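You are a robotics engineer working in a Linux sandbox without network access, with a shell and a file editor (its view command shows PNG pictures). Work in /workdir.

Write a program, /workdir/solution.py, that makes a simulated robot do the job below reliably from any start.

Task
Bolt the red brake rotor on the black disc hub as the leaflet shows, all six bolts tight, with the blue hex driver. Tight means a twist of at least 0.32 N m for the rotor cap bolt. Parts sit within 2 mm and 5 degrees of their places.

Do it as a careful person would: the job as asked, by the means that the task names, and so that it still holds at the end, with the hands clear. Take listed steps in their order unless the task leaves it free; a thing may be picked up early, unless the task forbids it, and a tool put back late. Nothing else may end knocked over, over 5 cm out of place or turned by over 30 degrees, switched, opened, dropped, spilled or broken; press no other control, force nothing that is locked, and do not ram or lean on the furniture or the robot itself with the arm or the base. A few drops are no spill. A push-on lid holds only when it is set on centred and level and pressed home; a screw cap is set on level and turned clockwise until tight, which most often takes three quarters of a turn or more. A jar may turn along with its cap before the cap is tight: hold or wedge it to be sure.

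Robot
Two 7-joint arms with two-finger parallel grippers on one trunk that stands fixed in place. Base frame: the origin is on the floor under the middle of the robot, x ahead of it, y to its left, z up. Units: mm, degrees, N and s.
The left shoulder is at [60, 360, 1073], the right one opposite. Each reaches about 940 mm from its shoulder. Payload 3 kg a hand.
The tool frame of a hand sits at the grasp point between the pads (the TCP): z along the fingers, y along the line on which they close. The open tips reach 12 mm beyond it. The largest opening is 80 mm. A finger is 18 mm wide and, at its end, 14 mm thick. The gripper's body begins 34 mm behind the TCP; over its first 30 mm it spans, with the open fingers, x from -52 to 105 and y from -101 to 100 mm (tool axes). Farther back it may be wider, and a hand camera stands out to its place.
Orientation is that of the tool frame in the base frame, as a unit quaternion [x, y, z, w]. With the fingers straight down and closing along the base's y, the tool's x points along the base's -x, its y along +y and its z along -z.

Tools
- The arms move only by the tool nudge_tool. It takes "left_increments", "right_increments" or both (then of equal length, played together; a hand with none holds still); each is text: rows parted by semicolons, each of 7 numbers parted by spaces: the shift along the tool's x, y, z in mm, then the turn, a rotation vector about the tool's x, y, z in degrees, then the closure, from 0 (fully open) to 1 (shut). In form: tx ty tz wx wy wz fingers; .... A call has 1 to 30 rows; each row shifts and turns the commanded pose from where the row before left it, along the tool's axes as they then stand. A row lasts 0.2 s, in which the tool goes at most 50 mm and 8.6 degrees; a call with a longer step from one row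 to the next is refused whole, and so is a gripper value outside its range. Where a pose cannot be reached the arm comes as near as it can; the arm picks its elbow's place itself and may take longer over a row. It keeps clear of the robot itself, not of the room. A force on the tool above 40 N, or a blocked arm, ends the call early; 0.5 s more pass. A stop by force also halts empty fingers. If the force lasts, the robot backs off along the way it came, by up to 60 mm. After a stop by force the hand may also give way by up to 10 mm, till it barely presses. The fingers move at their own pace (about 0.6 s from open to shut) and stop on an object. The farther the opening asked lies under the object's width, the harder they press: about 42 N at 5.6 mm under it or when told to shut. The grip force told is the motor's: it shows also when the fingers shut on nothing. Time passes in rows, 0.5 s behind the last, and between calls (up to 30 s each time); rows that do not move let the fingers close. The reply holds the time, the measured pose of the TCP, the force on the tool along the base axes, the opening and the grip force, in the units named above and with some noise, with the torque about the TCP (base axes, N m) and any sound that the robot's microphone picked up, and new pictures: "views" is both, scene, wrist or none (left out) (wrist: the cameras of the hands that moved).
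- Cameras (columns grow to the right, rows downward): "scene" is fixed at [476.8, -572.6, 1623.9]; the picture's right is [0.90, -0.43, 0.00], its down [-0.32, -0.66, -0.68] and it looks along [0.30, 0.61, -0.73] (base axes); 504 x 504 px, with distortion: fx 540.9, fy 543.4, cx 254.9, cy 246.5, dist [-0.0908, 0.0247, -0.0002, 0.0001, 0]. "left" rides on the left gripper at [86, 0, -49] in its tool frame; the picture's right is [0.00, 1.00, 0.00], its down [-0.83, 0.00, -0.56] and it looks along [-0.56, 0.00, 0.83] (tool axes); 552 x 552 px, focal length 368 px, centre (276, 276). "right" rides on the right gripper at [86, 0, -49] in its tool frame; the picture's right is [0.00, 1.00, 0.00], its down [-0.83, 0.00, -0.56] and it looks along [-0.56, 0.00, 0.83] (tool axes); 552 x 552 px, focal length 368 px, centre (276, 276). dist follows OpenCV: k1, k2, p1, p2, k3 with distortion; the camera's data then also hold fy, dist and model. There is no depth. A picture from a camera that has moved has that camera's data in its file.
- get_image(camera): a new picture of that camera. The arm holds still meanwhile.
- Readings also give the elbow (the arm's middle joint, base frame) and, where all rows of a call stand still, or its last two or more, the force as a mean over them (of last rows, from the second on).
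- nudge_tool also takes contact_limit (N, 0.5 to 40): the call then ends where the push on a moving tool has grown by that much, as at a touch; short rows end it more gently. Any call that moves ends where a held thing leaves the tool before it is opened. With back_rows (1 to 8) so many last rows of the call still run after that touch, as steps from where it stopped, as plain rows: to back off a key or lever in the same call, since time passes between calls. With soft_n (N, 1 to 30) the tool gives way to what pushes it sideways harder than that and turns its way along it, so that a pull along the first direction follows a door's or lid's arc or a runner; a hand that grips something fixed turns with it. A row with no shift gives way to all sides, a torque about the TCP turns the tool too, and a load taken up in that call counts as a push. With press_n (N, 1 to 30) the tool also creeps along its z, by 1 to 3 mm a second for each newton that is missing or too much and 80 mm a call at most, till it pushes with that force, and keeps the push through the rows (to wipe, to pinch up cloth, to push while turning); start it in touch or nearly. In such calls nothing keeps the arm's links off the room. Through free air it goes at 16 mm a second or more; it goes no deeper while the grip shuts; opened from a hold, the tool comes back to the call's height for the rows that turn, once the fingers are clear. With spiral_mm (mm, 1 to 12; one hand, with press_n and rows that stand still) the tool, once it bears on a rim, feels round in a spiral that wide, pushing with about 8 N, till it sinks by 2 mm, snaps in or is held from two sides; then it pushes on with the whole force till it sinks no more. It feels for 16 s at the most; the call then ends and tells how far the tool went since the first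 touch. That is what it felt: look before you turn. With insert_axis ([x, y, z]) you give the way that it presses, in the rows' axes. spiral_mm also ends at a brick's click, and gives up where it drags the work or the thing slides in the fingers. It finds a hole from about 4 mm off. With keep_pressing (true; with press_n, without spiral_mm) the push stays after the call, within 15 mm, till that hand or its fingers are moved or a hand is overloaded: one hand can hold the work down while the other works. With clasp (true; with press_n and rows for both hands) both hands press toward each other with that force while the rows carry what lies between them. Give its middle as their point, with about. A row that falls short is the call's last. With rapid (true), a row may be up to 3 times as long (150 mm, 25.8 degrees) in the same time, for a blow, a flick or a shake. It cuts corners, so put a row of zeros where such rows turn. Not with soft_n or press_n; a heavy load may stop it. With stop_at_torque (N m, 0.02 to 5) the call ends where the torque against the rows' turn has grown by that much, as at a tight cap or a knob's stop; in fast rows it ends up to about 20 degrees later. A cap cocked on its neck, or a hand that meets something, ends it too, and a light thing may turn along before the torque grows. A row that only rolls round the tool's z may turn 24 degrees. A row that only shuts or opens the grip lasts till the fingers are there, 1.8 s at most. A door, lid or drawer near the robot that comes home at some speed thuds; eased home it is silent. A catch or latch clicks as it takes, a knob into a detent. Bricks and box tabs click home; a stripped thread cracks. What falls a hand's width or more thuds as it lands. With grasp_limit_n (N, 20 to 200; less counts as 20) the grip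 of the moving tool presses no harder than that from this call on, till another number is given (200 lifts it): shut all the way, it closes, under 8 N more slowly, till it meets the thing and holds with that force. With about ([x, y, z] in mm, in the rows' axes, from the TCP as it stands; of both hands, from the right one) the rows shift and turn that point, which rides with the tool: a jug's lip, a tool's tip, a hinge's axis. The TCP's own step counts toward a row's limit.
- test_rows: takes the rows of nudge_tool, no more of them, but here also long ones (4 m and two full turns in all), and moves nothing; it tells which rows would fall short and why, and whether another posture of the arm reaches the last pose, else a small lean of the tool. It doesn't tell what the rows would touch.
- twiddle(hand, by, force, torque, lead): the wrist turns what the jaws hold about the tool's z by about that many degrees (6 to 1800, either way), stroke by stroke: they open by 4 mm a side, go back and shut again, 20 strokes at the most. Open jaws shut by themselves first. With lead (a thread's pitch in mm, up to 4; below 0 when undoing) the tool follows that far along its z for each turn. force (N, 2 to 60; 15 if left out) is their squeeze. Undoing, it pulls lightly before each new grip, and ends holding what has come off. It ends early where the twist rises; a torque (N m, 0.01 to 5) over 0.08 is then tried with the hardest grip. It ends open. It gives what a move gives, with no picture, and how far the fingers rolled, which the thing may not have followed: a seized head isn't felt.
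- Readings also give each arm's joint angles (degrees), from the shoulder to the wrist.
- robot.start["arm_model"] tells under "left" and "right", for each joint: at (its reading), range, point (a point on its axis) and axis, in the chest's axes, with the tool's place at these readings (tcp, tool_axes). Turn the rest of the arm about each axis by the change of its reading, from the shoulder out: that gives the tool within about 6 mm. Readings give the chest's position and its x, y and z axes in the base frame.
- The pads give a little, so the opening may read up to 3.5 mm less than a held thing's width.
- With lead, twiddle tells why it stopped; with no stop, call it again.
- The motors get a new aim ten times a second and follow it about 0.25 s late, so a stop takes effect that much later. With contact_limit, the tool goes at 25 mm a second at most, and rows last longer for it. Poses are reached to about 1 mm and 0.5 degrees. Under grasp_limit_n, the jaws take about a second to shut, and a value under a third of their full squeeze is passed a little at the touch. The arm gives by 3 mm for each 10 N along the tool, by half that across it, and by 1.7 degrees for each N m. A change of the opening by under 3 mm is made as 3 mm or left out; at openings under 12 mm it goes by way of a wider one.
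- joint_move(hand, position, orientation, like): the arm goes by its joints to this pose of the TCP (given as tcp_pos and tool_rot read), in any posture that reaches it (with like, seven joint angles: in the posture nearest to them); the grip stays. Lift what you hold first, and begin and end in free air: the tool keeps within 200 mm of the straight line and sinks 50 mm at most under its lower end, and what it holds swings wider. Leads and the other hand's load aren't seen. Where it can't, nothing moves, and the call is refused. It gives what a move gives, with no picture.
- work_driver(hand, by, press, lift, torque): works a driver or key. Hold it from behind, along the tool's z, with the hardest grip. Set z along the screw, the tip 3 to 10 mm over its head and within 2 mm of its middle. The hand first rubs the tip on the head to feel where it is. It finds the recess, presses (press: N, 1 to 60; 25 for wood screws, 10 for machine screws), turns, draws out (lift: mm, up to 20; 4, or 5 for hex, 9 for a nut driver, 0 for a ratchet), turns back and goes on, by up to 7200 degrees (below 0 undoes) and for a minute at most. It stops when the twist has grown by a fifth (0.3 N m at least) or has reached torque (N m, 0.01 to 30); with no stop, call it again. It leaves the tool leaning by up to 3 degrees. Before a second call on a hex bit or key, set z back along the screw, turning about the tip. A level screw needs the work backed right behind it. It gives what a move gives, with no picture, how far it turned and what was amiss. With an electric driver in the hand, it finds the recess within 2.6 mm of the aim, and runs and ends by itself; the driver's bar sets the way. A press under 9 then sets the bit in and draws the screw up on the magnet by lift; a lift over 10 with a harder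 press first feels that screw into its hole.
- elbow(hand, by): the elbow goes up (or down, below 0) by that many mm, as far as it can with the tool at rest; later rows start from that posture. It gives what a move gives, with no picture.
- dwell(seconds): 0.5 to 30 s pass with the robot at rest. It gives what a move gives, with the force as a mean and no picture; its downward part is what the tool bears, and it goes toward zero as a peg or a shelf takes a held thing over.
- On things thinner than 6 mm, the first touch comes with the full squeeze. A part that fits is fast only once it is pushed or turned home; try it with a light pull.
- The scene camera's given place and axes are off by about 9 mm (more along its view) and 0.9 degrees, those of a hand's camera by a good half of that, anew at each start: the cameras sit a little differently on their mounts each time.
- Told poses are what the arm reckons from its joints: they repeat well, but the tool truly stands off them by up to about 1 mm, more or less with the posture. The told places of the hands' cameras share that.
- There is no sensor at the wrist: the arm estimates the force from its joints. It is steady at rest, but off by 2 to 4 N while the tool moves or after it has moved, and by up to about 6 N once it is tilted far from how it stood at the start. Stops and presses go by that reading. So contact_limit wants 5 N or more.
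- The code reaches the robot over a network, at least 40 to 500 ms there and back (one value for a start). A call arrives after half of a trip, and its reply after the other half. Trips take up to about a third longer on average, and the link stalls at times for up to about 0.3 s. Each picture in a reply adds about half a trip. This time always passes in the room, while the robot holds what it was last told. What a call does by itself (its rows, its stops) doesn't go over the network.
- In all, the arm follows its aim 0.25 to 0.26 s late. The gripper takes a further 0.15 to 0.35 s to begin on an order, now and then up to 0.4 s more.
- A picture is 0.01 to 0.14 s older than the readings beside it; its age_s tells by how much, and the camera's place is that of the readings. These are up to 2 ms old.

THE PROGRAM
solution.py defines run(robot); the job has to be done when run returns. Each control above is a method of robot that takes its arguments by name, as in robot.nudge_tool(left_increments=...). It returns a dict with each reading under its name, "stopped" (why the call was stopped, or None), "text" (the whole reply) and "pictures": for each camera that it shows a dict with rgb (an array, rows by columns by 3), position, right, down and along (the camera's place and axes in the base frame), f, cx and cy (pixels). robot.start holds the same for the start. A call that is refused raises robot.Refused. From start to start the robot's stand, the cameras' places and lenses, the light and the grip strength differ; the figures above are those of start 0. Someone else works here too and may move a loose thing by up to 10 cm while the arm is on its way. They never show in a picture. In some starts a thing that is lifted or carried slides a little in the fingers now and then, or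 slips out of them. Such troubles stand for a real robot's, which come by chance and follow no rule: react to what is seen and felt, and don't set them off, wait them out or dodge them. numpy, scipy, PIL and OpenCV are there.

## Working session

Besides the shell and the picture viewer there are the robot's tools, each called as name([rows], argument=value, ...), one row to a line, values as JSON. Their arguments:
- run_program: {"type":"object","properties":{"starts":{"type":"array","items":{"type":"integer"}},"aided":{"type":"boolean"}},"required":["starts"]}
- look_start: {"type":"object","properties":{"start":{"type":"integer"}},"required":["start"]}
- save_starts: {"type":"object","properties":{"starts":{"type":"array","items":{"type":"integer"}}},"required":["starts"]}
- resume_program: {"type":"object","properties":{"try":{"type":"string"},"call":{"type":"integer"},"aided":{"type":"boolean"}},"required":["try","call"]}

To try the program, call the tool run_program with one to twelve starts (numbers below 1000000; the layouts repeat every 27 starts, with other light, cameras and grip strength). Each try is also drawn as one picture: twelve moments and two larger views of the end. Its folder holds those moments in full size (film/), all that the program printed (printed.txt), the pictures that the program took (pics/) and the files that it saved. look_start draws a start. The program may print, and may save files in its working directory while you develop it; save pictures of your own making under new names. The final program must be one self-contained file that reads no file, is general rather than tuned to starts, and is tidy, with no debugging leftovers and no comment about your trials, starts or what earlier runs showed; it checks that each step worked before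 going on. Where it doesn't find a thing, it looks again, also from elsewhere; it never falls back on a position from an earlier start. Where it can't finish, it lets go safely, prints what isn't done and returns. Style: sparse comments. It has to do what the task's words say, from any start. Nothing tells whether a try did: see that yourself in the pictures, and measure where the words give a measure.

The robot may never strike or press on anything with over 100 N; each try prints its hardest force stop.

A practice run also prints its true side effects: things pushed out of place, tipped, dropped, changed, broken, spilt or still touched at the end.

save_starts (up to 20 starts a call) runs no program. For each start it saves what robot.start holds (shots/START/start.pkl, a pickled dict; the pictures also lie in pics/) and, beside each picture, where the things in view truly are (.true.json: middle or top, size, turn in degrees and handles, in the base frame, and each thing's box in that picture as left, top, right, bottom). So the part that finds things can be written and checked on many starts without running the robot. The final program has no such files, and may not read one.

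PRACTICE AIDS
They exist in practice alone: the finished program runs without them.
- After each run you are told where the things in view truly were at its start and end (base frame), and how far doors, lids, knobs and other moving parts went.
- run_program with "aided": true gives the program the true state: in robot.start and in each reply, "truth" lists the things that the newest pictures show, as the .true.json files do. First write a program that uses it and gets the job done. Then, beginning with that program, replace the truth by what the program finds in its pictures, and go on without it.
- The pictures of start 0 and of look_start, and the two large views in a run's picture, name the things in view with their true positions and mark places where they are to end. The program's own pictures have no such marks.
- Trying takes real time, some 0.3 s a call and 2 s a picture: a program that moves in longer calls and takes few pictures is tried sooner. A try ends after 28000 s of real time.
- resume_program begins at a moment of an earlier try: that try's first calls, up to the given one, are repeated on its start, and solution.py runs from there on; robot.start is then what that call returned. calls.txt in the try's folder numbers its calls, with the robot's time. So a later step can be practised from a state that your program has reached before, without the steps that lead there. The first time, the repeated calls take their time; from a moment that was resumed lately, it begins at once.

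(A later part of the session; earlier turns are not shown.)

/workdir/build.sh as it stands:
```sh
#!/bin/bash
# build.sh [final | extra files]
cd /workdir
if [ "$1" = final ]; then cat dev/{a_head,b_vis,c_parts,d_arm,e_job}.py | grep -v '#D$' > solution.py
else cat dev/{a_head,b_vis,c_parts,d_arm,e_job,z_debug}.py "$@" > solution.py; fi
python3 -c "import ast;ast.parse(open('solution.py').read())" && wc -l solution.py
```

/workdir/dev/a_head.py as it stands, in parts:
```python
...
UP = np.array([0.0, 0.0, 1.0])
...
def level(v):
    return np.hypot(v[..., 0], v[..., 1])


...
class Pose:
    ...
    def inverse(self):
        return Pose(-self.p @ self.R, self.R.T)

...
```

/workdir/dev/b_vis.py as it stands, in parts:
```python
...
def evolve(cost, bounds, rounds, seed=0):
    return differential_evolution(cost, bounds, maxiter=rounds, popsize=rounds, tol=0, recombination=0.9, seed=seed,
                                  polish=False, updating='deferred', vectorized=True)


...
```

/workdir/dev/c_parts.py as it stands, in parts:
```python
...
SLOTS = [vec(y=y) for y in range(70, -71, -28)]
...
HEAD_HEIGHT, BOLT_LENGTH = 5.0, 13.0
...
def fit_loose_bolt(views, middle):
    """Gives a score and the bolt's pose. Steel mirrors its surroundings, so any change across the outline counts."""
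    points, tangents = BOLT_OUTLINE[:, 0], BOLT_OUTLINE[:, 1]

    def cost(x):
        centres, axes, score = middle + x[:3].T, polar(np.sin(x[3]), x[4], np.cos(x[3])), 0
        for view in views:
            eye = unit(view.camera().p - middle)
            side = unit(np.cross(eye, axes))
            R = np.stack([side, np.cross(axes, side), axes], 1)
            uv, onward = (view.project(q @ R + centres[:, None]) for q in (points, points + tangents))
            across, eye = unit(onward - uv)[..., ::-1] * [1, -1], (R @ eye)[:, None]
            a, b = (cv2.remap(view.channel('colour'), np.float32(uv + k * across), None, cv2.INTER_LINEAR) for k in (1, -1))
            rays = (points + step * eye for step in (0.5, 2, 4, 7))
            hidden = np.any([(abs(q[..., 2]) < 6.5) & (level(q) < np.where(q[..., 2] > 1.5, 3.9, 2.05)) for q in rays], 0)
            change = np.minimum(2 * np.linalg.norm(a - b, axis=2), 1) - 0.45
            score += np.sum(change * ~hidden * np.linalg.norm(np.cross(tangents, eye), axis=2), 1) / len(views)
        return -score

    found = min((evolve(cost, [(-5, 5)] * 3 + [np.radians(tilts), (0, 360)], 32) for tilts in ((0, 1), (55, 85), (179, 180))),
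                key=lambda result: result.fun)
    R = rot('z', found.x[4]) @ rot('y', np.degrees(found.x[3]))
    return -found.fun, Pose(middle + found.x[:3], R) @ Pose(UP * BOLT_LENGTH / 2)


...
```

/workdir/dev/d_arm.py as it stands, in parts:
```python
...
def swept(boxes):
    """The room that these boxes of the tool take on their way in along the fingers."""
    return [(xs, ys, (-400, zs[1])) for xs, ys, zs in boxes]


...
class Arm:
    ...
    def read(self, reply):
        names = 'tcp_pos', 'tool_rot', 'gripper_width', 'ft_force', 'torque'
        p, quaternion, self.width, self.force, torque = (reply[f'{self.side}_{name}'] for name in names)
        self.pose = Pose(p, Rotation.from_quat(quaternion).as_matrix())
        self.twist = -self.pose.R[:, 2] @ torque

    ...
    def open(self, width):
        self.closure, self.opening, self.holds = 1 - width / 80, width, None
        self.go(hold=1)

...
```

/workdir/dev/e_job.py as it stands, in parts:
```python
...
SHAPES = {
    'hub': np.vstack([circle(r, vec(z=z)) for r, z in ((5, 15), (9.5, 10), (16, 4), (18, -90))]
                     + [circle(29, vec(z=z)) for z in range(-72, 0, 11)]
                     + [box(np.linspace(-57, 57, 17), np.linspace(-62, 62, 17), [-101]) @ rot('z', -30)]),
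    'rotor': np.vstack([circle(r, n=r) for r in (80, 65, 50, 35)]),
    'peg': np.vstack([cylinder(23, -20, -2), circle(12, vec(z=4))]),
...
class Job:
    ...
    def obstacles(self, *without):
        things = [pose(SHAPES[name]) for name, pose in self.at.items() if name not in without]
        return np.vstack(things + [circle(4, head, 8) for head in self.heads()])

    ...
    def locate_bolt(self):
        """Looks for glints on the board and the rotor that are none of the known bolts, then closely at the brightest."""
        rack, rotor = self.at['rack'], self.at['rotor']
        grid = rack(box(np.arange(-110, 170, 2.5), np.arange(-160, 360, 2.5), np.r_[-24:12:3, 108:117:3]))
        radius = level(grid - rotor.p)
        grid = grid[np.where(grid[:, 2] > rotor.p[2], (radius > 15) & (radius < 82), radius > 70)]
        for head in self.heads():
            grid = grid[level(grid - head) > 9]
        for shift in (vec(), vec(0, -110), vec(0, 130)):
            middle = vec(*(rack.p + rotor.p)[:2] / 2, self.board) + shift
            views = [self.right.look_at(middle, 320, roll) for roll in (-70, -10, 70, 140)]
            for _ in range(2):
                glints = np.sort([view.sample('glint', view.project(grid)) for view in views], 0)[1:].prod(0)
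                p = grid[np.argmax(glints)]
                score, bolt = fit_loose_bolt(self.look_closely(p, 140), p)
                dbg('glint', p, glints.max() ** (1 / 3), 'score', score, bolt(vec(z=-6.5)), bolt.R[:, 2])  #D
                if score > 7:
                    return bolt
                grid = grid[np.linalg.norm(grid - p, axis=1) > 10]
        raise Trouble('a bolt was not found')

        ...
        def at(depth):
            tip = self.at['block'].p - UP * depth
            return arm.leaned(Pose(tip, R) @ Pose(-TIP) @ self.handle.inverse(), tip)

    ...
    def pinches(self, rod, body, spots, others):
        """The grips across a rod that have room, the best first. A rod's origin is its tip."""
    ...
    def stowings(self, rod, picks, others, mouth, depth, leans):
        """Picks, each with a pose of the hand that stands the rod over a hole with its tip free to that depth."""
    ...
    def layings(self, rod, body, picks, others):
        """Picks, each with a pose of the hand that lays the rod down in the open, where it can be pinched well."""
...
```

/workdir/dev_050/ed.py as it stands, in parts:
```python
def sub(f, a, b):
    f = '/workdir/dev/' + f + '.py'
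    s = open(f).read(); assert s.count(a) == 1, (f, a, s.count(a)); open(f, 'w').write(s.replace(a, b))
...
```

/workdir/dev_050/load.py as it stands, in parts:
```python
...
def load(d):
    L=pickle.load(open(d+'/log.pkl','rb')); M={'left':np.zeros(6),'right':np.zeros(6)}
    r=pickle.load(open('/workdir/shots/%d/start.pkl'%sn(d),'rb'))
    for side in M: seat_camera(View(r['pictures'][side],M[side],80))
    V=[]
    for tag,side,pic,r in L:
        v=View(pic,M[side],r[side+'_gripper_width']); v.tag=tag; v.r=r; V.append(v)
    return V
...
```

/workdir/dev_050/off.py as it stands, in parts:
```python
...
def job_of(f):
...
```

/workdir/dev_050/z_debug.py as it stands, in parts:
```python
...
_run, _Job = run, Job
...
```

```bash
cd /workdir; sed -n 400,810p dev/e_job.py
```

```text
    def plan_bolt(self, head, neighbours):
        """How to take this bolt and how to hold it over its hole, clear of everything else."""
        arm, others, hole = self.right, self.obstacles(), self.hole(len(self.heights), STARTED)
        inward = bearing(self.at['rotor'].p - hole)
        for least, pitch, offset in BOLT_GRIPS:
            turns = (180, 170, 190) + (0, 10, -10) * (pitch == 0)
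            places = {over_head(hole, inward + turn, pitch, offset): abs(wrap(turn, 180)) for turn in turns}
            picks = [over_head(head, self.at['rack'].yaw + yaw, pitch, offset) for yaw in range(0, 360, 10)
                     if abs(wrap(yaw - 90, 180)) > 15]
            rooms = {p: min(hand_clearance(p.moved(UP * z), others) for z in (0, 15)) for p in picks
                     if arm.reaches(p) and finger_clearance(p, 13.5, neighbours) > 1.9}
            plans = {(pick, place): min(room, 22) - abs(arm.split(pick) - arm.split(place))[6] / 40 - skew / 3
                     for pick, room in rooms.items() if room > least for place, skew in places.items() if arm.reaches(place)}
            if plans:
                dbg('plan', pitch, offset, max(rooms.values()), *max(plans, key=plans.get))  #D
                return max(plans, key=plans.get)
        raise Trouble('there is no room for the hand at the rack')

    def take_bolt(self):
        arm, rack = self.right, self.at['rack']
        slot, *others = sorted(self.slots, key=lambda slot: -level(rack(slot) - self.at['hub'].p))
        head = rack(slot) + UP * HEAD_HEIGHT
        neighbours = np.reshape([rack(circle(4, other + UP * 3)) for other in others], (-1, 3))
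        pick, self.place = self.plan_bolt(head, neighbours)
        arm.open(13.5)
        arm.travel(pick.moved(UP * 16), hold=2)
        view = arm.look()
        self.see_rack(view)
        self.taken, self.slots = slot, others
        bolt = seen('bolt', HEAD, view, [Pose(self.at['rack'](slot) + UP * HEAD_HEIGHT)], (0, 1), (4, 2))
        pick = pick.moved(bolt.p - head)
        arm.go(pick.moved(UP * 3), mm=4)
        if not arm.touch(pick.moved(-UP * 4.5), 0.7) or abs(arm.pose.p[2] - pick.p[2] + TIP_GAP) > 2:
            raise Trouble('the rack was not felt where it was seen')
        dbg('felt', arm.pose.p - pick.p)  #D
        bolt.p[2] += arm.pose.p[2] - pick.p[2] + TIP_GAP
        arm.go(Pose([*arm.aim.p[:2], arm.pose.p[2] + TIP_GAP], arm.aim.R))
        arm.shut('bolt', bolt.p)
        self.bolt = Pose(arm.pose.inverse()(bolt.p - UP * SAG) * [1, 0, 1], self.place.R.T)
        arm.go(arm.aim.moved(UP * 13), mm=3)

    def lower_bolt(self, R, mouth, see, depth):
        """Feels the held bolt into the hole at mouth() and lets go of it there; tells whether it went in."""
        arm = self.right

        def tip_at(point):
            return Pose(mouth()(point) + UP * BOLT_LENGTH - R @ self.bolt.p, R)

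        def hover(height):
            # Drawn toward the camera, the tip shows against the plain surface round the hole.
            return tip_at(UP * height) @ Pose(vec(1 + Pose(vec(), R).tilt / 3))

        arm.travel(hover(5), mm=30, hold=2)
        flat = tip_at(vec()).p[2]
        for attempt, miss in enumerate(PECKS):
            if attempt:
                # The camera can't tell a bolt that has slid down from one that is off sideways, so its height is felt.
                arm.go(tip_at(UP * 6), tip_at(BESIDE + UP * 6), mm=3)
                if not arm.touch(tip_at(BESIDE - UP * 6), 0.6):
                    break
                flat = arm.pose.p[2]
                dbg('flat', tip_at(vec()).p[2] - flat, arm.width)  #D
                arm.go(tip_at(BESIDE + UP * 12), hover(12), hover(5.5), mm=4, hold=2)
            view = arm.look()
            see(view)
            self.see_bolt(view, mouth().p[2] + view.tool.p[2] - flat if attempt else None)
            arm.settle(tip_at(miss + UP * 3))
            arm.touch(tip_at(miss - UP * (depth + 3)), 0.6)
            dbg('depth', flat - arm.pose.p[2], arm.pose.p - tip_at(miss).p, self.bolt)  #D
            if flat - arm.pose.p[2] > depth - 1.5:
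                arm.open(13.5)
                arm.go(arm.pose.moved(UP * 22), mm=4)
                return True
        arm.go(arm.pose.moved(UP * 8), mm=3)
        return False

    def see_bolt(self, view, tip_height):
        bolt = view.tool @ self.bolt
        if tip_height:
            bolt.p[2] = tip_height + BOLT_LENGTH
        view.hide(bolt(cylinder(3.5, -HEAD_HEIGHT, 0)))
        shanks = [bolt.moved(polar(x, view.tool.yaw)) for x in (0, -2, 2, -4)]
        self.bolt = view.tool.inverse() @ seen('bolt', SHANK, view, shanks, (0, 1), (5, 3, 2), 0.2)
        self.bolt.p[1] /= 2

    def start_bolt(self):
        def mouth():
            hole = self.hole(len(self.heights))
            return upright(hole, bearing(hole - self.at['rotor'].p))

        if not self.lower_bolt(self.place.R, mouth, self.see_rotor, 3):
            self.return_bolt()
            raise Trouble('the bolt does not enter its hole')
        self.check_bolt()

    def return_bolt(self):
        if self.lower_bolt(self.right.source.R, lambda: self.at['rack'] @ Pose(self.taken), self.see_rack, 6):
            self.slots.append(self.taken)

    def check_bolt(self):
        arm, number = self.right, len(self.heights)
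        above = Pose(self.hole(number, STARTED + 22) - self.place.R @ self.bolt.p, self.place.R)
        arm.go(above, hold=2)
        view = arm.look()
        self.see_rotor(view)
        head = self.hole(number, STARTED)
        if level(seen('bolt', RECESS, view, [Pose(head)], (0, 1), (4, 2), 0.35).p - head) > 2.2:
            raise Trouble('the bolt does not stand in its hole')
        self.heights.append(STARTED)

    # ------------------------------------------------------------ the driver

    def see_driver(self, view, free=(0, 1, 2)):
        """Finds the driver in the hand: its handle, its tip, and from both its lean."""
        for _ in range(3):
            handle = seen('driver', HANDLE, view, slid(view, self.handle)[:None if 2 in free else 1], free, least=0.35)
            tips = [fit(SHAFT, [view], handle @ Pose(TIP + vec(x)), (0, 1), (4, 2)) for x in (0, shaft_end(view, handle))]
            poses = [handle.moved(0, np.degrees(np.cross(unit(tip.p - handle.p), handle.R[:, 2]))) for tip in tips]
            kept, swung = (match(HANDLE, [view], fit(HANDLE, [view], pose, free)) for pose in poses)
            self.handle = view.tool.inverse() @ poses[int(swung > kept + 0.06)]
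        self.tip = self.handle(TIP)
        dbg('driver', self.handle, self.tip)  #D

    def take_driver(self):
        arm, driver, others = self.right, self.at['driver'], self.obstacles('driver')
        grips = [arm.leaned(hand_pose(driver.p, driver.yaw + turn), driver(TIP)) for turn in (0, 180)]
        grip = max(filter(arm.can_roll, grips), key=lambda g: min(hand_clearance(g, others), 20) + arm.split(g)[6] / 200)
        arm.open(40)
        arm.travel(arm.leaned(grip.moved(UP * 40), grip.p), hold=2)
        self.at['driver'] = seen('driver', HANDLE, arm.look(), around(driver))
        grip = self.at['driver'] @ driver.inverse() @ grip
        if arm.touch(grip, 5, 8):
            raise Trouble('the fingers met the driver')
        arm.shut('driver', self.at['driver'](TIP))
        self.handle, tip = Pose(vec(), DOWN), self.at['driver'](TIP)
        self.tip = self.handle(TIP)
        arm.go(*(arm.leaned(grip.moved(UP * z), tip + UP * z) for z in (20, 40, 64)), mm=6, hold=2)
        self.see_driver(arm.look())

    def over_screw(self, point):
        """The hand, wound back for a stroke, with the tip at this point."""
        arm = self.right
        R = hand_pose(point, arm.yaw_at(point, WOUND_BACK)).R
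        return arm.leaned(Pose(point - R @ self.tip + UP * 4, R), point).moved(-UP * 4)

    def torque_up(self, slack_width):
        """Turns on in small steps until the handle prises the fingers apart or the twist is high."""
        arm = self.right
        rest = arm.twist
        for _ in range(10):
            if not arm.can_roll(arm.aim @ Pose(vec(), rot('z', 3.5))):
                break
            arm.roll(3.5, self.tip, 4, after=3)
            if arm.width > slack_width + 0.25 or arm.twist - rest > 0.75:
                return True
        return False

    def draw_bit(self, unwind):
        """A bit under twist sticks in its socket: unwind it first, and pull no harder than a touch."""
        arm = self.right
        for turn in (unwind, 4, -8, 12):
            arm.roll(-turn, self.tip, 6, after=1)
            if not arm.touch(arm.pose.moved(UP * 8), 2, 7):
                return
        raise Trouble('the bit sticks in the bolt')

    def aim_driver(self, number):
        """A picture leaves the driver's depth in the fingers vague, so its tip is set on the rotor between two bolts."""
        arm = self.right

        def look(point, free):
            arm.go(self.over_screw(point), mm=4, hold=2)
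            view = arm.look()
            self.see_rotor(view)
            self.see_driver(view, free)

        spot = self.at['rotor'](polar(24, self.first_hole + ORDER[number] + 30))
        arm.go(self.over_screw(arm.aim(self.tip) * [1, 1, 0] + UP * (spot[2] + 18)), mm=4)
        look(spot + UP * 18, (0, 1, 2))
        if not arm.touch(self.over_screw(spot - UP * 7), 1.5):
            raise Trouble('the driver does not meet the rotor')
        dbg('felt tip', arm.pose(self.tip) - spot)  #D
        self.handle.p[2] += arm.pose(self.tip)[2] - self.hole(number)[2]
        self.tip = self.handle(TIP)
        arm.go(self.over_screw(spot + UP * (STARTED + 4)), mm=4)
        look(self.hole(number, STARTED + 3), (0, 1))
        if abs(self.handle.p[2]) > 6 or self.handle.tilt > 2.5:
            raise Trouble('the driver has slid in the fingers')

    def tighten(self):
        arm, number, sunk = self.right, self.tight, False
        arm.travel(self.over_screw(self.hole(number, 28)), mm=30)
        for _ in range(16):
            before = self.heights[number]
            if not sunk:
                self.aim_driver(number)
                slack_width = arm.width
            goal = self.over_screw(self.hole(number, before + 2.5))
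            arm.aim.p[2] = arm.pose.p[2]
            arm.settle(goal)
            angle, step, torque = (300, 20, 0.6) if before > HEAD_HEIGHT + 1.5 else (240, 9, 0.35)
            stopped = arm.roll(angle, self.tip, step, before=[0] * 3, press_n=6, stop_at_torque=torque)
            height = arm.pose(self.tip)[2] + SOCKET - self.hole(number)[2]
            dbg('stroke', before, height, stopped)  #D
            if stopped and abs(height - HEAD_HEIGHT) < 2.3 and self.torque_up(slack_width):
                self.tight, self.heights[number] = number + 1, HEAD_HEIGHT
                return self.draw_bit(11)
            sunk = 0.15 < before - height < 3.2
            if sunk:
                self.heights[number] = height
            if stopped:
                self.draw_bit(4)
            arm.roll(arm.split(arm.aim)[6] - arm.split(goal)[6], self.tip, 24, before=[0 if stopped else -10.5, 0])
        raise Trouble('the driver does not take the bolt')

    def return_driver(self):
        arm = self.right
        yaw = arm.split(arm.source)[6]
        R = rot('z', yaw + wrap(self.home.yaw - yaw, 180))

        def at(depth):
            tip = self.at['block'].p - UP * depth
            return arm.leaned(Pose(tip, R) @ Pose(-TIP) @ self.handle.inverse(), tip)

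        arm.travel(at(-26), mm=30, hold=2)
        view = arm.look()
        self.see_driver(view)
        mouth = seen('block', BLOCK, view, around(self.at['block']))
        for miss in [vec(), *circle(1.2, n=4)]:
            self.at['block'] = mouth.moved(miss)
            arm.settle(at(-3))
            if not arm.touch(at(6), 1):
                break
            arm.go(at(-3))
        else:
            raise Trouble('the driver does not enter its block')
        arm.go(at(20), at(BLOCK_HEIGHT - 3), mm=4, contact_limit=8)
        arm.touch(at(BLOCK_HEIGHT + 3), 1)
        dbg('stowed', arm.pose(self.tip) - self.at['block'].p)  #D
        arm.open(40)
        arm.go(arm.leaned(arm.aim.moved(UP * 35), arm.aim.p), mm=8)
        self.at['driver'] = self.home

    # ------------------------------------------------------------ fallen things

    def pinches(self, rod, body, spots, others):
        """The grips across a rod that have room, the best first. A rod's origin is its tip."""
        ground, merits = body[:, 2].min(), {}
        others = others[others[:, 2] > ground + 2]
        for spot, skew, (pitch, x) in product(spots, range(-180, 180, 15), PINCHES):
            R = hand_pose(rod.p, bearing(-rod.R[:, 2]) + skew, pitch).R
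            pick = Pose(rod(UP * spot) - R @ vec(x, 0, 8.5), R)
            pick.p[2] += max(0, ground + 0.3 - lowest_fingertip(pick, GAPE))
            room = self.room(pick, GAPE, others) if self.right.reaches(pick) else -1
            if room > 0 and self.room(pick, GAPE, body) > 0.5:
                merits[pick] = min(room, 8) - spots.index(spot) - 3 * abs(R[:, 1] @ rod.R[:, 2]) - abs(pitch) / 20
        return sorted(merits, key=merits.get, reverse=True)

    def stowings(self, rod, picks, others, mouth, depth, leans):
        """Picks, each with a pose of the hand that stands the rod over a hole with its tip free to that depth."""
        for pick in picks:
            held = pick.inverse() @ rod
            x, y, z = -held.R[:, 2]
            ideal = np.degrees(np.arctan2(x, z))
            for lean in leans * int(abs(y) < 0.05 and -95 < ideal < 30):
                turns = (hand_pose(mouth, yaw, ideal - np.sign(ideal) * lean).R for yaw in range(0, 360, 10))
                places = [Pose(mouth - R @ held.p, R) for R in turns]
                rooms = {p: self.room(p.moved(-UP * depth), GAPE, others[level(others - mouth) > 23]) for p in places
                         if lowest_fingertip(p, GAPE) > mouth[2] + depth and self.right.reaches(p)}
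                yield from ((pick, p) for p in sorted(rooms, key=rooms.get, reverse=True) if rooms[p] > 0)

    def layings(self, rod, body, picks, others):
        """Picks, each with a pose of the hand that lays the rod down in the open, where it can be pinched well."""
        def slope(pick, pitch):
            return abs(hand_pose(vec(), 0, pitch).R[2] @ pick.R.T @ rod.R[:, 2]) // 0.3

        for pick, pitch in sorted(product(picks[:30], (0, 15, -20, 28, -40)), key=lambda pair: slope(*pair)):
            for spot, yaw in product(FREE_SPOTS, range(0, 360, 30)):
                place = hand_pose(self.at['rack'](spot), yaw, pitch)
                laid = (place @ pick.inverse())(body)
                drop = UP * (self.board - min(laid[:, 2].min(), lowest_fingertip(place, GAPE)))
                place, again = place.moved(drop), hand_pose(place.p + drop, bearing(place.R @ pick.R.T @ -rod.R[:, 2]))
                if (all(self.right.reaches(p) and self.room(p, GAPE, others) > 4 for p in (place, again))
                        and cdist(laid + drop, others).min() > 8 and self.at['rack'].inverse()(laid).min() > -140):
                    yield pick, place

    def pick_up(self, pick, body):
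        arm = self.right
        arm.open(GAPE)
        arm.travel(pick @ Pose(vec(z=-20)), hold=2)
        arm.go(pick.moved(UP * 3), mm=3, contact_limit=7)
        if lowest_fingertip(pick, GAPE) < body[:, 2].min() + 1 and arm.touch(pick.moved(-UP * 3.5), 0.7, slack=0.7):
            dbg('felt', arm.pose.p - pick.p)  #D
            arm.go(Pose([*arm.aim.p[:2], arm.pose.p[2] + 0.4], arm.aim.R))
        else:
            arm.settle(pick)
        arm.shut('fallen part', body)
        if np.ptp(body, axis=0).max() > 50:
            # A long thing may reach under the rotor.
            high = pick.moved(UP * 45)
            out = unit((self.at['rack'](FREE_SPOTS[0]) - pick.p) * [1, 1, 0]) * np.clip(150 - level(body - self.at['hub'].p).min(), 0, 90)
            arm.go(high, high.moved(out), mm=5, contact_limit=8)
        else:
            arm.go(arm.aim @ Pose(vec(z=-20)), mm=4)

    def peck(self, place, depth):
        """Feels the level beside the hole, then pecks round the place until the tip sinks below it."""
        arm, beside = self.right, self.at['rack'].R @ BESIDE
        arm.travel(place.moved(beside + UP * 10), mm=25, hold=2)
        if arm.touch(place.moved(beside - UP * 8), 0.7):
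            dbg('flat', arm.pose.p - place.p)  #D
            place = Pose([*place.p[:2], arm.pose.p[2]], place.R)
            for miss in SPIRAL:
                arm.go(arm.pose.moved(UP * 2.5), place.moved(miss + UP * 2.5), mm=3, hold=1)
                arm.touch(place.moved(miss - UP * depth), 0.7)
                dbg('peck', miss[:2], place.p[2] - arm.pose.p[2])  #D
                if place.p[2] - arm.pose.p[2] > depth / 2:
                    return
        raise Trouble('the hole was not felt')

    def retrieve(self, rod, body, spots, *hole):
        """Stands a fallen thing in a hole, or else lays it where that can be done at the next go."""
        arm, others = self.right, self.obstacles('driver') if len(spots) > 2 else self.obstacles()
        picks = self.pinches(rod, body, spots, others)
        stowing = next((plan for plan in islice(self.stowings(rod, picks, others, *hole), 40) if arm.manages(*plan)), None)
        plan = stowing or next((plan for plan in islice(self.layings(rod, body, picks, others), 40) if arm.manages(*plan)), None)
        dbg('retrieve', len(picks), bool(stowing), plan)  #D
        if not plan:
            raise Trouble('there is no room for the hand where the part has fallen')
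        pick, place = plan
        self.pick_up(pick, body)
        if stowing:
            self.peck(place, hole[1])
        else:
            arm.travel(place.moved(UP * 10), mm=25, hold=2)
            arm.touch(place.moved(-UP * 4), 1)
        arm.open(GAPE)
        arm.go(arm.pose @ Pose(vec(z=-45)), mm=5)
        arm.open(68)

    def recover_bolt(self):
        bolt, rack = self.locate_bolt(), self.at['rack']
        empty = [slot for slot in SLOTS[::-1] if all(slot is not other for other in self.slots)]
        found = [slot for slot in empty if np.linalg.norm(bolt.p - rack(slot) - UP * HEAD_HEIGHT) < 3]
        if found:
            self.slots += found
        elif np.linalg.norm(bolt.p - self.hole(len(self.heights), STARTED)) < 2.2:
            self.heights.append(STARTED)
        else:
            self.retrieve(bolt @ Pose(-UP * BOLT_LENGTH), bolt(SHAPES['bolt']), (10.5, 6.5), rack(empty[0]), 4, (0, 5, 9, 13))

    def recover_driver(self):
        driver, block = self.at['driver'], self.at['block']
        self.retrieve(driver @ Pose(TIP), driver(SHAPES['driver']), (50, 35, 70, 20, 10), block.p, 20, (0,))
        self.locate_driver(block.p + vec(-40, 0, 20))

    # ------------------------------------------------------------ the end

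    def inspect(self):
        views = [self.right.look_at(self.at['rotor'].p, 150, roll) for roll in (-30, 60, 150)]
        self.at['rotor'] = fit(ROTOR, views, self.at['rotor'])
        for number in range(6):
            heads = [fit(HEAD, views, Pose(self.hole(number, z)), (0, 1, 2), (4, 2)) for z in (HEAD_HEIGHT, STARTED)]
            head = max(heads, key=lambda head: match(HEAD, views, head))
            self.heights[number] = head.p[2] - self.hole(number)[2]
            dbg('head', number, head.p - self.hole(number), match(HEAD, views, head))  #D
            if match(HEAD, views, head) < 0.3 or self.heights[number] > HEAD_HEIGHT + 1.2:
                self.tight = min(self.tight, number)
        if self.tight < 6:
            raise Trouble('a bolt is not down on the rotor')
        self.inspected = True

    def finish(self):
        left, right = self.left, self.right
        put_back = {'bolt': [self.return_bolt], 'driver': [self.return_driver]}.get(right.holds, [])
        for action in (left.let_go, left.park, *put_back, right.let_go, right.park):
            try:
                action()
            except (Trouble, right.robot.Refused) as trouble:
                print(f'{action.__name__}: {trouble}')
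        if self.inspected:
            print('Done: the rotor is on the hub and its six bolts are tight.')
        elif self.mounted:
            print(f'Not done: {len(self.heights)} of the 6 bolts are in and {self.tight} are tight.')
        else:
            print('Not done: the rotor is not on the hub and no bolt is in.')


def run(robot):
    job, troubles = Job(robot), 0
    for step in islice(iter(job.next_step, None), STEPS):
        try:
            step()
            mark(job, step.__name__)  #D
        except (Trouble, robot.Refused) as trouble:
            print(f'{step.__name__}: {trouble}')
            troubles += 1
            job.surveyed = False
            for arm in (job.left, job.right):
                arm.aim = arm.pose
            failed(job, trouble)  #D
            if troubles == PATIENCE:
                break
    job.finish()
```

```bash
cd /workdir; cat dev/z_debug.py; cat dev/drop.py dev/h_rotor1.py dev/drop1.py; cat dev/t68.py; cat dev/off.py; cat resume.sh; cat dev/ed.py
```

```text
# ---------------------------------------------------------------- development only
import pickle, sys, time, traceback
np.set_printoptions(suppress=True, precision=2, linewidth=220)
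LOG, STATE = [], {'calls': 0, 'time': 0.0, 'seen': set(), 'out': open('trace.txt', 'w')}
Pose.__repr__ = lambda s: '<%.2f %.2f %.2f y%.2f t%.2f>' % (*s.p, s.yaw, s.tilt)


def dbg(*items):
    def show(v):
        return '%.2f' % v if isinstance(v, float) else '[%s]' % ' '.join(map(show, v)) if isinstance(v, (list, tuple)) else str(v)
    print('%4d %6.1f' % (STATE['calls'], STATE['time']), *map(show, items), file=STATE['out'], flush=True)


class Spy:
    def __init__(self, robot):
        self.robot, self.start, self.Refused = robot, robot.start, robot.Refused

    def __getattr__(self, name):
        def call(**kw):
            reply = getattr(self.robot, name)(**kw)
            STATE['calls'] += 1
            STATE['time'] = reply.get('time', STATE['time'])
            STATE['reply'] = reply
            if name == 'get_image':
                STATE['picture'] = reply['pictures'][kw['camera']]
                STATE['truth'] = reply.get('truth', [])
            return reply
        return call


_send, _look = Arm.send, Arm.look


def send(self, rows, **options):
    try:
        return _send(self, rows, **options)
    finally:
        r, s = STATE['reply'], self.side
        dbg('   ', s[0], sys._getframe(1).f_code.co_name, len(rows), self.pose, 'e', self.pose.p - self.aim.p, 'f', r[s + '_ft_force'], 'tw', float(self.twist), 'w', self.width, 'g', r[s + '_grasp_force'],
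            (r['stopped'] or '')[:100], 'OUT OF REACH' * ('out of reach' in r['text']), *[l for l in r['text'].split('\n') if 'sound' in l or 'first touch' in l])


def look(self):
    aim = self.aim
    view = _look(self)
    dbg('    look', len(LOG), 'e', view.tool.p - aim.p, Rotation.from_matrix(view.tool.R @ aim.R.T).as_rotvec(degrees=True))
    LOG.append(dict(side=self.side, tcp=view.tool.p, mount=self.mount.copy(), width=self.width, truth=STATE['truth'], where=sys._getframe(1).f_code.co_name))
    pickle.dump(dict(LOG[-1], picture=STATE['picture']), open('v%03d.pkl' % (len(LOG) - 1), 'wb'))
    for t in STATE['truth']:
        key = str((t['name'], t['centre'], t.get('yaw'), t.get('tilt')))
        if key not in STATE['seen'] and any(w in t['name'] for w in ('brake rotor', 'hub', 'hex', 'bolt')) and t['centre'][2] != 825:
            STATE['seen'].add(key)
            dbg('        TRUE', t['name'], t['centre'], t.get('yaw'), t.get('tilt'), t.get('foot_top_z'))
    return view


Arm.send, Arm.look = send, look


def failed(job, trouble):
    dbg('##### TROUBLE', trouble)
    print('at call', STATE['calls'], STATE['time'])
    mark(job, 'trouble')
    for camera in ('scene', 'right'):
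        for t in job.right.robot.get_image(camera=camera).get('truth', []):
            dbg('        NOW', t['name'], t['centre'], t.get('yaw'), t.get('tilt'), t.get('foot_top_z')) if any(w in t['name'] for w in ('red brake', 'hub', 'hex', 'bolt')) and t['centre'][2] != 825 else 0


def mark(job, name):
    dbg('=====', name)
    def plain(v):
        return ('Pose', v.p, v.R) if isinstance(v, Pose) else {k: plain(x) for k, x in v.items()} if isinstance(v, dict) else v
    state = {k: plain(v) for k, v in vars(job).items() if not isinstance(v, Arm)}
    for arm in (job.left, job.right):
        state[arm.side] = {k: plain(v) for k, v in vars(arm).items() if k != 'robot'}
    pickle.dump((STATE['calls'], state), open('state_%04d_%s.pkl' % (STATE['calls'], name), 'wb'))


def restored(robot, state):
    def rich(v):
        return Pose(*v[1:]) if isinstance(v, tuple) and v and isinstance(v[0], str) and v[0] == 'Pose' else {k: rich(x) for k, x in v.items()} if isinstance(v, dict) else v
    STATE['calls'], state = state
    job = _Job.__new__(_Job)
    for side in ('left', 'right'):
        arm = Arm.__new__(Arm)
        vars(arm).update(rich(state.pop(side)), robot=robot)
        setattr(job, side, arm)
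    vars(job).update(rich(state))
    return job


_run, _Job = run, Job


def run(robot):
    _run(Spy(robot))


# DROPS: {thing: how many times it is let go in mid-travel}
import random
_go = Arm.go
DROPPED = []
def go(self, *goals, **options):
    caller = sys._getframe(1)
    if not (caller.f_code.co_name == 'travel' and caller.f_back.f_code.co_name in ('mount_rotor', 'lower_bolt', 'tighten') and DROPS.get(self.holds, 0) > 0
            and caller.f_back.f_back.f_code.co_name != 'return_bolt' and random.random() < CHANCE):
        return _go(self, *goals, **options)
    DROPS[self.holds] -= 1
    rows = []
    self.send = lambda r, **o: rows.extend(r)
    _go(self, *goals, **options)
    del self.send
    at = random.randrange(0, max(1, min(len(rows) - 5, 13)))
    rows = rows[:at + 4]
    wide = 1 - (GRIP_WIDTHS[self.holds][1] + 6.5) / 80
    text = '; '.join(' '.join(f'{v:.4f}' for v in (*row, 1.0 if i < at else wide)) for i, row in enumerate(rows))
    self.read(self.robot.nudge_tool(**{self.side + '_increments': text})); self.aim = self.pose
    dbg('DROPPED', self.holds, at, len(rows), self.pose)
    DROPPED.append(self.holds)
    _go(self, hold=2)
Arm.go = go
CHANCE = 1
DROPS = {'rotor': 1}
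_next = _Job.next_step
_Job.next_step = lambda job: None if job.mounted and job.surveyed else _next(job)

import random
def drop_run(robot):
    job = Job(robot); arm = job.right
    for _ in range(12):
        if job.mounted: break
        try:
            s = job.next_step(); s(); mark(job, s.__name__)
        except Trouble as t:
            job.surveyed = False; job.left.aim, arm.aim = job.left.pose, arm.pose; dbg('TROUBLE', t)
    def sweep():
        mid = (job.at['rack'].p + job.at['hub'].p) / 2; mid[2] = job.board
        for shift, roll in ((vec(), -10), (vec(), 70), (vec(), -70), (vec(), 140), (vec(0, -110), 30), (vec(0, 130), -40)):
            arm.look_at(mid + shift, 320, roll)
    for k in range(6):
        try:
            job.take_bolt()
            mark(job, 'take_bolt')
            goal = Pose(job.hole(k) + UP * 18 - job.place.R @ job.bolt.p, job.place.R)
            poses, rows = arm.path([arm.raised(arm.aim), arm.raised(goal), goal], 30, 8)
            at = min(random.randrange(3, 14), len(rows) - 2)
            arm.holds, arm.closure = None, 1 - 13.5 / 80
            rows = rows[:at + 3]
            text = '; '.join(' '.join(f'{v:.4f}' for v in (*row, 1.0 if i < at - 1 else 1 - 20 / 80)) for i, row in enumerate(rows))
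            arm.read(robot.nudge_tool(right_increments=text)); arm.aim = arm.pose
            dbg('dropped', at, len(rows), arm.pose)
        except Trouble as t:
            dbg('TROUBLE', t); arm.aim = arm.pose
            break
    arm.open(80); sweep()
    mark(job, 'swept')
    found = {}
    for l in LOG[-6:]:
        for t in l['truth']:
            if 'cap bolt' in t['name'] and all(np.linalg.norm(np.subtract(t['centre'], c)) > 3 for c in found):
                found[tuple(t['centre'])] = t
    for t in found.values():
        dbg('LIES', t['centre'], t['yaw'], t['tilt'], 'r', level(t['centre'] - job.at['hub'].p), 'rack', job.at['rack'].inverse()(t['centre']))
        if t['centre'][2] > 700:
            try:
                job.look_closely(np.array(t['centre'], float) + np.random.uniform(-3, 3, 3), 140)
            except Trouble as e:
                dbg('no look', e); arm.aim = arm.pose
    mark(job, 'end')
    job.take_driver()
    mark(job, 'take_driver')
    goal = job.over_screw(job.hole(0, 28))
    poses, rows = arm.path([arm.raised(arm.aim), arm.raised(goal), goal], 30, 8)
    at = min(random.randrange(3, 14), len(rows) - 2)
    arm.holds, arm.closure = None, 1 - 30 / 80
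    text = '; '.join(' '.join(f'{v:.4f}' for v in (*row, 1.0 if i < at - 1 else 1 - 30 / 80)) for i, row in enumerate(rows[:at + 3]))
    arm.read(robot.nudge_tool(right_increments=text)); arm.aim = arm.pose
    dbg('dropped driver', at, len(rows), arm.pose)
    arm.open(80); arm.go(arm.aim.moved(UP * 40)); arm.park()
    mark(job, 'driver_dropped')
    for shift, roll in LOOKOUTS[:3]:
        arm.look_at(vec(job.at['rack'].p[0] + 80, job.at['rack'].p[1], job.board + 60) + shift, 380, roll)
    t = [t for l in LOG[-3:] for t in l['truth'] if 'blue hex' in t['name']]
    if t:
        dbg('DRIVER', t[-1])
        if t[-1]['centre'][2] > 700:
            job.look_closely(np.array(t[-1]['centre'], float), 220, 'driver')
    arm.park()
_run = drop_run
exec(open('/workdir/dev/off.py').read())
import time
sets = pickle.load(open('/tmp/boltsets.pkl', 'rb'))
def view_of(f):
    d = pickle.load(open(f, 'rb')); return View(d['picture'], d['tcp'], d['mount'], d['width'])
rng = np.random.default_rng(1); good = []; false = []; poses = {}
for k, s in enumerate(sets):
    views = [view_of(f) for f in s['views']]
    score, b = fit_loose_bolt(views, s['centre'] + rng.uniform(-3, 3, 3)); poses[k] = (b.p, b.R)
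    tilt = np.degrees(np.arccos(b.R[2, 2])); err = b(vec(z=-6.5)) - s['centre']; good.append(score)
    if abs(tilt - s['tilt']) > 7 or np.linalg.norm(err) > 1.8 or score < 9: print(k, s['tilt'], s['centre'][2], '%.0f' % tilt, err, '%.1f' % score)
    job = job_of(glob.glob(f"runs/051_start{s['start']}/state_*swept.pkl")[0])
    spots = [job.at['rack'](q) - UP * 1.5 for q in SLOTS] + [job.hole(n, 3.5) for n in range(6)] + [job.at['rotor'](polar(r, a, 5)) for r in (15, 70) for a in range(0, 360, 60)] + [job.at['rack'](vec(7, y, -5)) for y in (-82, -14, 14, 82)]
    spots = [p for p in spots if np.linalg.norm(p - s['centre']) < 35 and all(np.linalg.norm(p - o['centre']) > 15 for o in sets if o['start'] == s['start'])]
    for p in spots[:1]:
        false.append((round(fit_loose_bolt(views, p)[0], 1), int(p[2])))
print(np.sort(good)[:8], sorted(false)[::-1][:10], len(false))
pickle.dump(poses, open('/tmp/boltposes.pkl', 'wb'))
import glob, pickle, sys, re
exec(''.join(open(f'/workdir/dev/{n}.py').read() for n in ('a_head', 'b_vis', 'c_parts', 'd_arm', 'e_job')))
np.set_printoptions(suppress=True, precision=2, linewidth=220)
Pose.__repr__ = lambda s: '<%.2f %.2f %.2f y%.2f t%.2f>' % (*s.p, s.yaw, s.tilt)
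def told_tcp(p):
    return (Pose(p['position'], np.array([p['right'], p['down'], p['along']]).T) @ CAMERA.inverse()).p
def dbg(*a):
    if VERBOSE: print(*a)
VERBOSE = False
def job_of(f):
    def rich(v):
        return Pose(*v[1:]) if isinstance(v, tuple) and v and isinstance(v[0], str) and v[0] == 'Pose' else {k: rich(x) for k, x in v.items()} if isinstance(v, dict) else v
    _, state = pickle.load(open(f, 'rb'))
    job = Job.__new__(Job)
    for side in ('left', 'right'):
        arm = Arm.__new__(Arm)
        vars(arm).update(rich(state.pop(side)), robot=None)
        setattr(job, side, arm)
    vars(job).update(rich(state))
    return job
def looks(pattern, where=None):
    for f in sorted(glob.glob(f'/workdir/runs/{pattern}/v*.pkl')):
        d = pickle.load(open(f, 'rb'))
        if where is None or d['where'] == where:
            v = View(d['picture'], d.get('tcp', told_tcp(d['picture'])), d['mount'], d['width']); v.file, v.truth, v.side = f, d['truth'], d['side']
            yield v
def after(v, word):
    n = int(v.file[-7:-4]); lines = open(v.file[:-8] + 'trace.txt').read().split('\n')
    i = next(k for k, l in enumerate(lines) if f' look {n} ' in l)
    for l in lines[i + 1:]:
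        if ' look ' in l: return
        if l[12:].startswith(word): return l[12:]
def pose_of(text):
    x, y, z, yaw = map(float, re.search(r'<(\S+) (\S+) (\S+) y(\S+) ', text).groups())
    return upright(vec(x, y, z), yaw)
def draw(v, parts, scale=3, crop=None):
    im = cv2.resize(v.rgb.astype(np.uint8), None, fx=scale, fy=scale, interpolation=cv2.INTER_CUBIC)
    for model, pose in parts:
        e = find_edges(v, model, pose, 2)
        for uv in v.project(pose(e[:, :3])):
            cv2.circle(im, tuple(np.round((uv + .5) * scale - .5).astype(int)), 1, (0, 255, 0), -1)
    if crop is not None:
        c = (v.project(crop[0]) * scale).astype(int); h = crop[1] * scale
        im = cv2.copyMakeBorder(im, h, h, h, h, cv2.BORDER_CONSTANT)[max(c[1], 0):max(c[1], 0) + 2 * h, max(c[0], 0):max(c[0], 0) + 2 * h]
    return im
def sheet(ims, cols=4, name='/workdir/v/a.png'):
    h, w = max(i.shape[0] for i in ims), max(i.shape[1] for i in ims)
    out = np.zeros((h * -(-len(ims) // cols), w * cols, 3), np.uint8)
    for k, i in enumerate(ims):
        out[k // cols * h:k // cols * h + i.shape[0], k % cols * w:k % cols * w + i.shape[1]] = i
    cv2.imwrite(name, out[..., ::-1])
#!/bin/bash
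# resume.sh STATE_FILE [python lines file]: builds a solution that goes on from that state
cd /workdir
python3 - "$1" <<'PY' > /tmp/resume.py
import sys, base64
print("import base64\n_state = pickle.loads(base64.b64decode(%r))\nJob = lambda robot: restored(robot, _state)" % base64.b64encode(open(sys.argv[1], 'rb').read()))
PY
./build.sh /tmp/resume.py $2
def sub(f, a, b):
    f = '/workdir/dev/' + f + '.py'
    s = open(f).read(); assert s.count(a) == 1, (f, a, s.count(a)); open(f, 'w').write(s.replace(a, b))
def between(f, a, b, new):
    p = f'/workdir/dev/{f}.py'; s = open(p).read(); assert s.count(a) == 1, (a, s.count(a)); i = s.index(a); j = s.index(b, i); open(p, 'w').write(s[:i] + new + s[j:])
```

```bash
cd /workdir; python3 - <<'E'
exec(open('/workdir/dev/ed.py').read())
sub('c_parts', """    found = min((evolve(cost, [(-5, 5)] * 3 + [np.radians(tilts), (0, 360)], 32) for tilts in ((0, 1), (55, 85), (179, 180))),
                key=lambda result: result.fun)
""", """    rests = (0, 1), (70, 80), (70, 80), (70, 80), (179, 180)
    found = min((evolve(cost, [(-5, 5)] * 3 + [np.radians(tilts), (0, 360)], 32, seed) for seed, tilts in enumerate(rests)),
                key=lambda result: result.fun)
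""")
E
time python3 dev/t68.py
```

```text
1 59.0 830.0 70 [ 0.72 -0.04 -0.69] 9.5
4 0.0 939.0 0 [-0.45 -0.87 -1.85] 28.4
42 0.0 825.0 1 [-0.24 -0.29 -0.86] 8.5
60 0.0 815.0 1 [ 0.14 -1.61 -1.04] 25.1
62 0.0 939.0 1 [ 0.64 -1.51 -2.24] 19.8
[ 8.53  9.47 10.27 10.56 10.98 11.   11.56 11.65] [(np.float64(8.3), 935), (np.float64(7.6), 935), (np.float64(6.1), 824), (np.float64(4.4), 825), (np.float64(3.7), 821), (np.float64(3.6), 821), (np.float64(3.0), 825), (np.float64(2.7), 825), (np.float64(2.3), 824), (np.float64(2.1), 936)] 32
real	4m41.752s
user	4m39.685s
sys	0m0.528s
```

```bash
cd /workdir; python3 - <<'E'
exec(open('/workdir/dev/ed.py').read())
sub('e_job', "if score > 7:", "if score > 8:")
E
cat > dev/t69.py <<'E'
exec(open('/workdir/dev/off.py').read())
import time
sets = pickle.load(open('/tmp/boltsets.pkl', 'rb')); poses = pickle.load(open('/tmp/boltposes.pkl', 'rb'))
def describe(p):
    return '(yaw %.0f tilt %.0f)' % (p.yaw, p.tilt)
for k, s in enumerate(sets):
    job = job_of(glob.glob(f"runs/051_start{s['start']}/state_*swept.pkl")[0])
    job.slots = []
    bolt = Pose(*poses[k]); rack = job.at['rack']
    if min(np.linalg.norm(bolt.p - rack(sl) - UP * 5) for sl in SLOTS) < 3: continue
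    rod, body, others = bolt @ Pose(-UP * BOLT_LENGTH), bolt(SHAPES['bolt']), job.obstacles()
    t = time.time()
    picks = job.pinches(rod, body, (10.5, 6.5), others)
    t1 = time.time()
    st = next(job.stowings(rod, picks, others, rack(SLOTS[-1]), 4, (0, 5, 9, 13)), None)
    t2 = time.time()
    la = None if st else next(job.layings(rod, body, picks, others), None)
    t3 = time.time()
    print(k, s['start'], 'tilt', s['tilt'], 'z', s['centre'][2], 'r %.0f' % level(s['centre'] - job.at['hub'].p), rack.inverse()(s['centre'])[:2].round(), len(picks), 'STOW ' + ' '.join(map(describe, st)) if st else 'LAY ' + ' '.join(map(describe, la)) if la else 'NONE', '%.1f %.1f %.1f' % (t1 - t, t2 - t1, t3 - t2), flush=True)
E
time python3 dev/t69.py
```

```text
0 175 tilt 0.0 z 835.0 r 48 [ 26. 155.] 0 NONE 0.2 0.0 0.0
1 175 tilt 59.0 z 830.0 r 163 [ 0. 39.] 28 LAY (yaw -78 tilt 0) (yaw -150 tilt 15) 0.3 0.0 0.4
2 175 tilt 75.0 z 812.0 r 74 [ 52. 119.] 0 NONE 0.3 0.0 0.0
3 175 tilt 75.0 z 812.0 r 234 [ 25. -39.] 11 LAY (yaw 178 tilt 15) (yaw 180 tilt 15) 0.3 0.0 0.0
4 175 tilt 0.0 z 939.0 r 62 [ 54. 131.] 341 STOW (yaw -37 tilt 0) (yaw -110 tilt 0) 0.2 0.0 0.0
5 175 tilt 75.0 z 812.0 r 255 [ 14. -59.] 2 LAY (yaw 173 tilt 0) (yaw -0 tilt 20) 0.3 0.0 0.1
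6 176 tilt 0.0 z 939.0 r 78 [ 35. 121.] 356 STOW (yaw -12 tilt 0) (yaw -110 tilt 1) 0.2 0.0 0.0
7 176 tilt 75.0 z 812.0 r 104 [35. 85.] 0 NONE 0.3 0.0 0.0
8 176 tilt 75.0 z 812.0 r 207 [ 33. -27.] 3 LAY (yaw -155 tilt 15) (yaw 180 tilt 0) 0.3 0.0 0.3
9 176 tilt 180.0 z 833.0 r 222 [ -0. -30.] 160 LAY (yaw 164 tilt 10) (yaw -0 tilt 20) 0.3 0.0 4.8
10 176 tilt 0.0 z 815.0 r 90 [64. 86.] 0 NONE 0.3 0.0 0.0
11 176 tilt 180.0 z 815.0 r 263 [-10. -70.] 0 NONE 0.3 0.0 0.0
13 177 tilt 75.0 z 803.0 r 158 [-86.  55.] 28 LAY (yaw -159 tilt 10) (yaw 180 tilt 0) 0.3 0.1 0.0
14 177 tilt 75.0 z 812.0 r 95 [-11. 110.] 0 NONE 0.3 0.0 0.0
15 177 tilt 75.0 z 812.0 r 100 [-21. 103.] 0 NONE 0.3 0.0 0.0
16 177 tilt 75.0 z 803.0 r 187 [-86.  24.] 62 STOW (yaw 28 tilt 0) (yaw -30 tilt 62) 0.3 0.1 0.0
17 177 tilt 75.0 z 812.0 r 131 [-22.  72.] 0 NONE 0.3 0.0 0.0
19 178 tilt 0.0 z 833.0 r 158 [ 1. 46.] 55 STOW (yaw -41 tilt 0) (yaw 140 tilt 0) 0.3 0.0 0.0
20 178 tilt 75.0 z 832.0 r 51 [ 18. 187.] 0 NONE 0.2 0.0 0.0
21 178 tilt 75.0 z 812.0 r 207 [-25.  -5.] 51 STOW (yaw -168 tilt 0) (yaw -30 tilt 61) 0.3 0.1 0.0
22 178 tilt 0.0 z 815.0 r 108 [-5. 96.] 4 STOW (yaw -65 tilt 22) (yaw 130 tilt 22) 0.3 0.0 0.0
23 178 tilt 75.0 z 812.0 r 226 [-31. -24.] 53 STOW (yaw -149 tilt 0) (yaw -30 tilt 61) 0.3 0.1 0.0
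26 179 tilt 0.0 z 815.0 r 104 [37. 84.] 1 STOW (yaw -141 tilt 28) (yaw -90 tilt 28) 0.3 0.0 0.0
27 179 tilt 75.0 z 936.0 r 69 [ 46. 121.] 176 STOW (yaw 137 tilt 0) (yaw -50 tilt 61) 0.2 0.2 0.0
28 179 tilt 0.0 z 815.0 r 166 [29. 17.] 19 STOW (yaw -178 tilt 22) (yaw -100 tilt 22) 0.3 0.0 0.0
29 179 tilt 75.0 z 812.0 r 268 [-26. -69.] 45 LAY (yaw 4 tilt 0) (yaw 180 tilt 15) 0.3 0.0 0.0
31 180 tilt 75.0 z 812.0 r 144 [24. 50.] 0 NONE 0.3 0.0 0.0
32 180 tilt 0.0 z 815.0 r 142 [12. 55.] 0 NONE 0.3 0.0 0.0
33 180 tilt 75.0 z 812.0 r 189 [15.  6.] 1 LAY (yaw -179 tilt 15) (yaw -0 tilt 0) 0.3 0.0 0.0
34 180 tilt 75.0 z 812.0 r 134 [33. 58.] 0 NONE 0.3 0.0 0.0
35 180 tilt 75.0 z 812.0 r 246 [-12. -46.] 4 LAY (yaw 179 tilt 0) (yaw 180 tilt 15) 0.3 0.0 0.0
36 181 tilt 0.0 z 815.0 r 154 [-17.  65.] 2 STOW (yaw -176 tilt 0) (yaw -110 tilt 0) 0.3 0.0 0.0
37 181 tilt 75.0 z 812.0 r 194 [166. -10.] 0 NONE 0.2 0.0 0.0
38 181 tilt 180.0 z 815.0 r 90 [ 45. 245.] 0 NONE 0.2 0.0 0.0
39 181 tilt 180.0 z 815.0 r 175 [26.  9.] 10 LAY (yaw 1 tilt 40) (yaw 180 tilt 15) 0.3 0.0 0.7
40 181 tilt 0.0 z 815.0 r 110 [55. 67.] 1 STOW (yaw -164 tilt 28) (yaw -90 tilt 27) 0.3 0.0 0.0
41 181 tilt 75.0 z 812.0 r 81 [80. 90.] 0 NONE 0.3 0.0 0.0
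46 182 tilt 75.0 z 830.0 r 199 [-4.  7.] 35 LAY (yaw -53 tilt 0) (yaw -150 tilt 15) 0.3 0.0 0.2
48 183 tilt 0.0 z 939.0 r 28 [-45. 177.] 127 STOW (yaw -122 tilt 0) (yaw -110 tilt 1) 0.2 0.0 0.0
49 183 tilt 0.0 z 939.0 r 36 [-11. 172.] 264 STOW (yaw -89 tilt 0) (yaw -110 tilt 0) 0.2 0.0 0.0
50 183 tilt 75.0 z 812.0 r 154 [-49.  49.] 13 LAY (yaw 131 tilt 0) (yaw -0 tilt 20) 0.3 0.0 0.8
52 183 tilt 0.0 z 815.0 r 73 [-10. 132.] 0 NONE 0.2 0.0 0.0
56 184 tilt 75.0 z 830.0 r 171 [ 2. 26.] 23 LAY (yaw -125 tilt 22) (yaw -0 tilt 0) 0.3 0.0 0.0
57 184 tilt 75.0 z 832.0 r 50 [ 61. 133.] 0 NONE 0.2 0.0 0.0
58 184 tilt 75.0 z 812.0 r 110 [119.  63.] 0 NONE 0.3 0.0 0.0
60 185 tilt 0.0 z 815.0 r 108 [-14.  96.] 1 STOW (yaw -63 tilt 22) (yaw 130 tilt 21) 0.3 0.0 0.0
61 185 tilt 75.0 z 812.0 r 72 [-24. 131.] 0 NONE 0.2 0.0 0.0
62 185 tilt 0.0 z 939.0 r 69 [-18. 135.] 315 STOW (yaw -47 tilt 0) (yaw -110 tilt 1) 0.2 0.0 0.0
63 185 tilt 0.0 z 815.0 r 91 [-29. 112.] 0 NONE 0.3 0.0 0.0
64 185 tilt 75.0 z 803.0 r 138 [-88.  77.] 14 LAY (yaw 14 tilt 20) (yaw 180 tilt 0) 0.3 0.0 0.0
65 185 tilt 0.0 z 815.0 r 177 [-12.  27.] 0 NONE 0.3 0.0 0.0
real	0m22.522s
user	0m22.379s
sys	0m0.090s
```

```bash
cd /workdir; cat > dev/h_bolt1.py <<'E'
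DROPS = {'bolt': 2}
PATIENCE = 5
_next = _Job.next_step
_Job.next_step = lambda job: None if len(job.heights) >= 1 and not DROPS['bolt'] else _next(job)
E
./build.sh dev/drop.py dev/h_bolt1.py
```

```text
1645 solution.py
```

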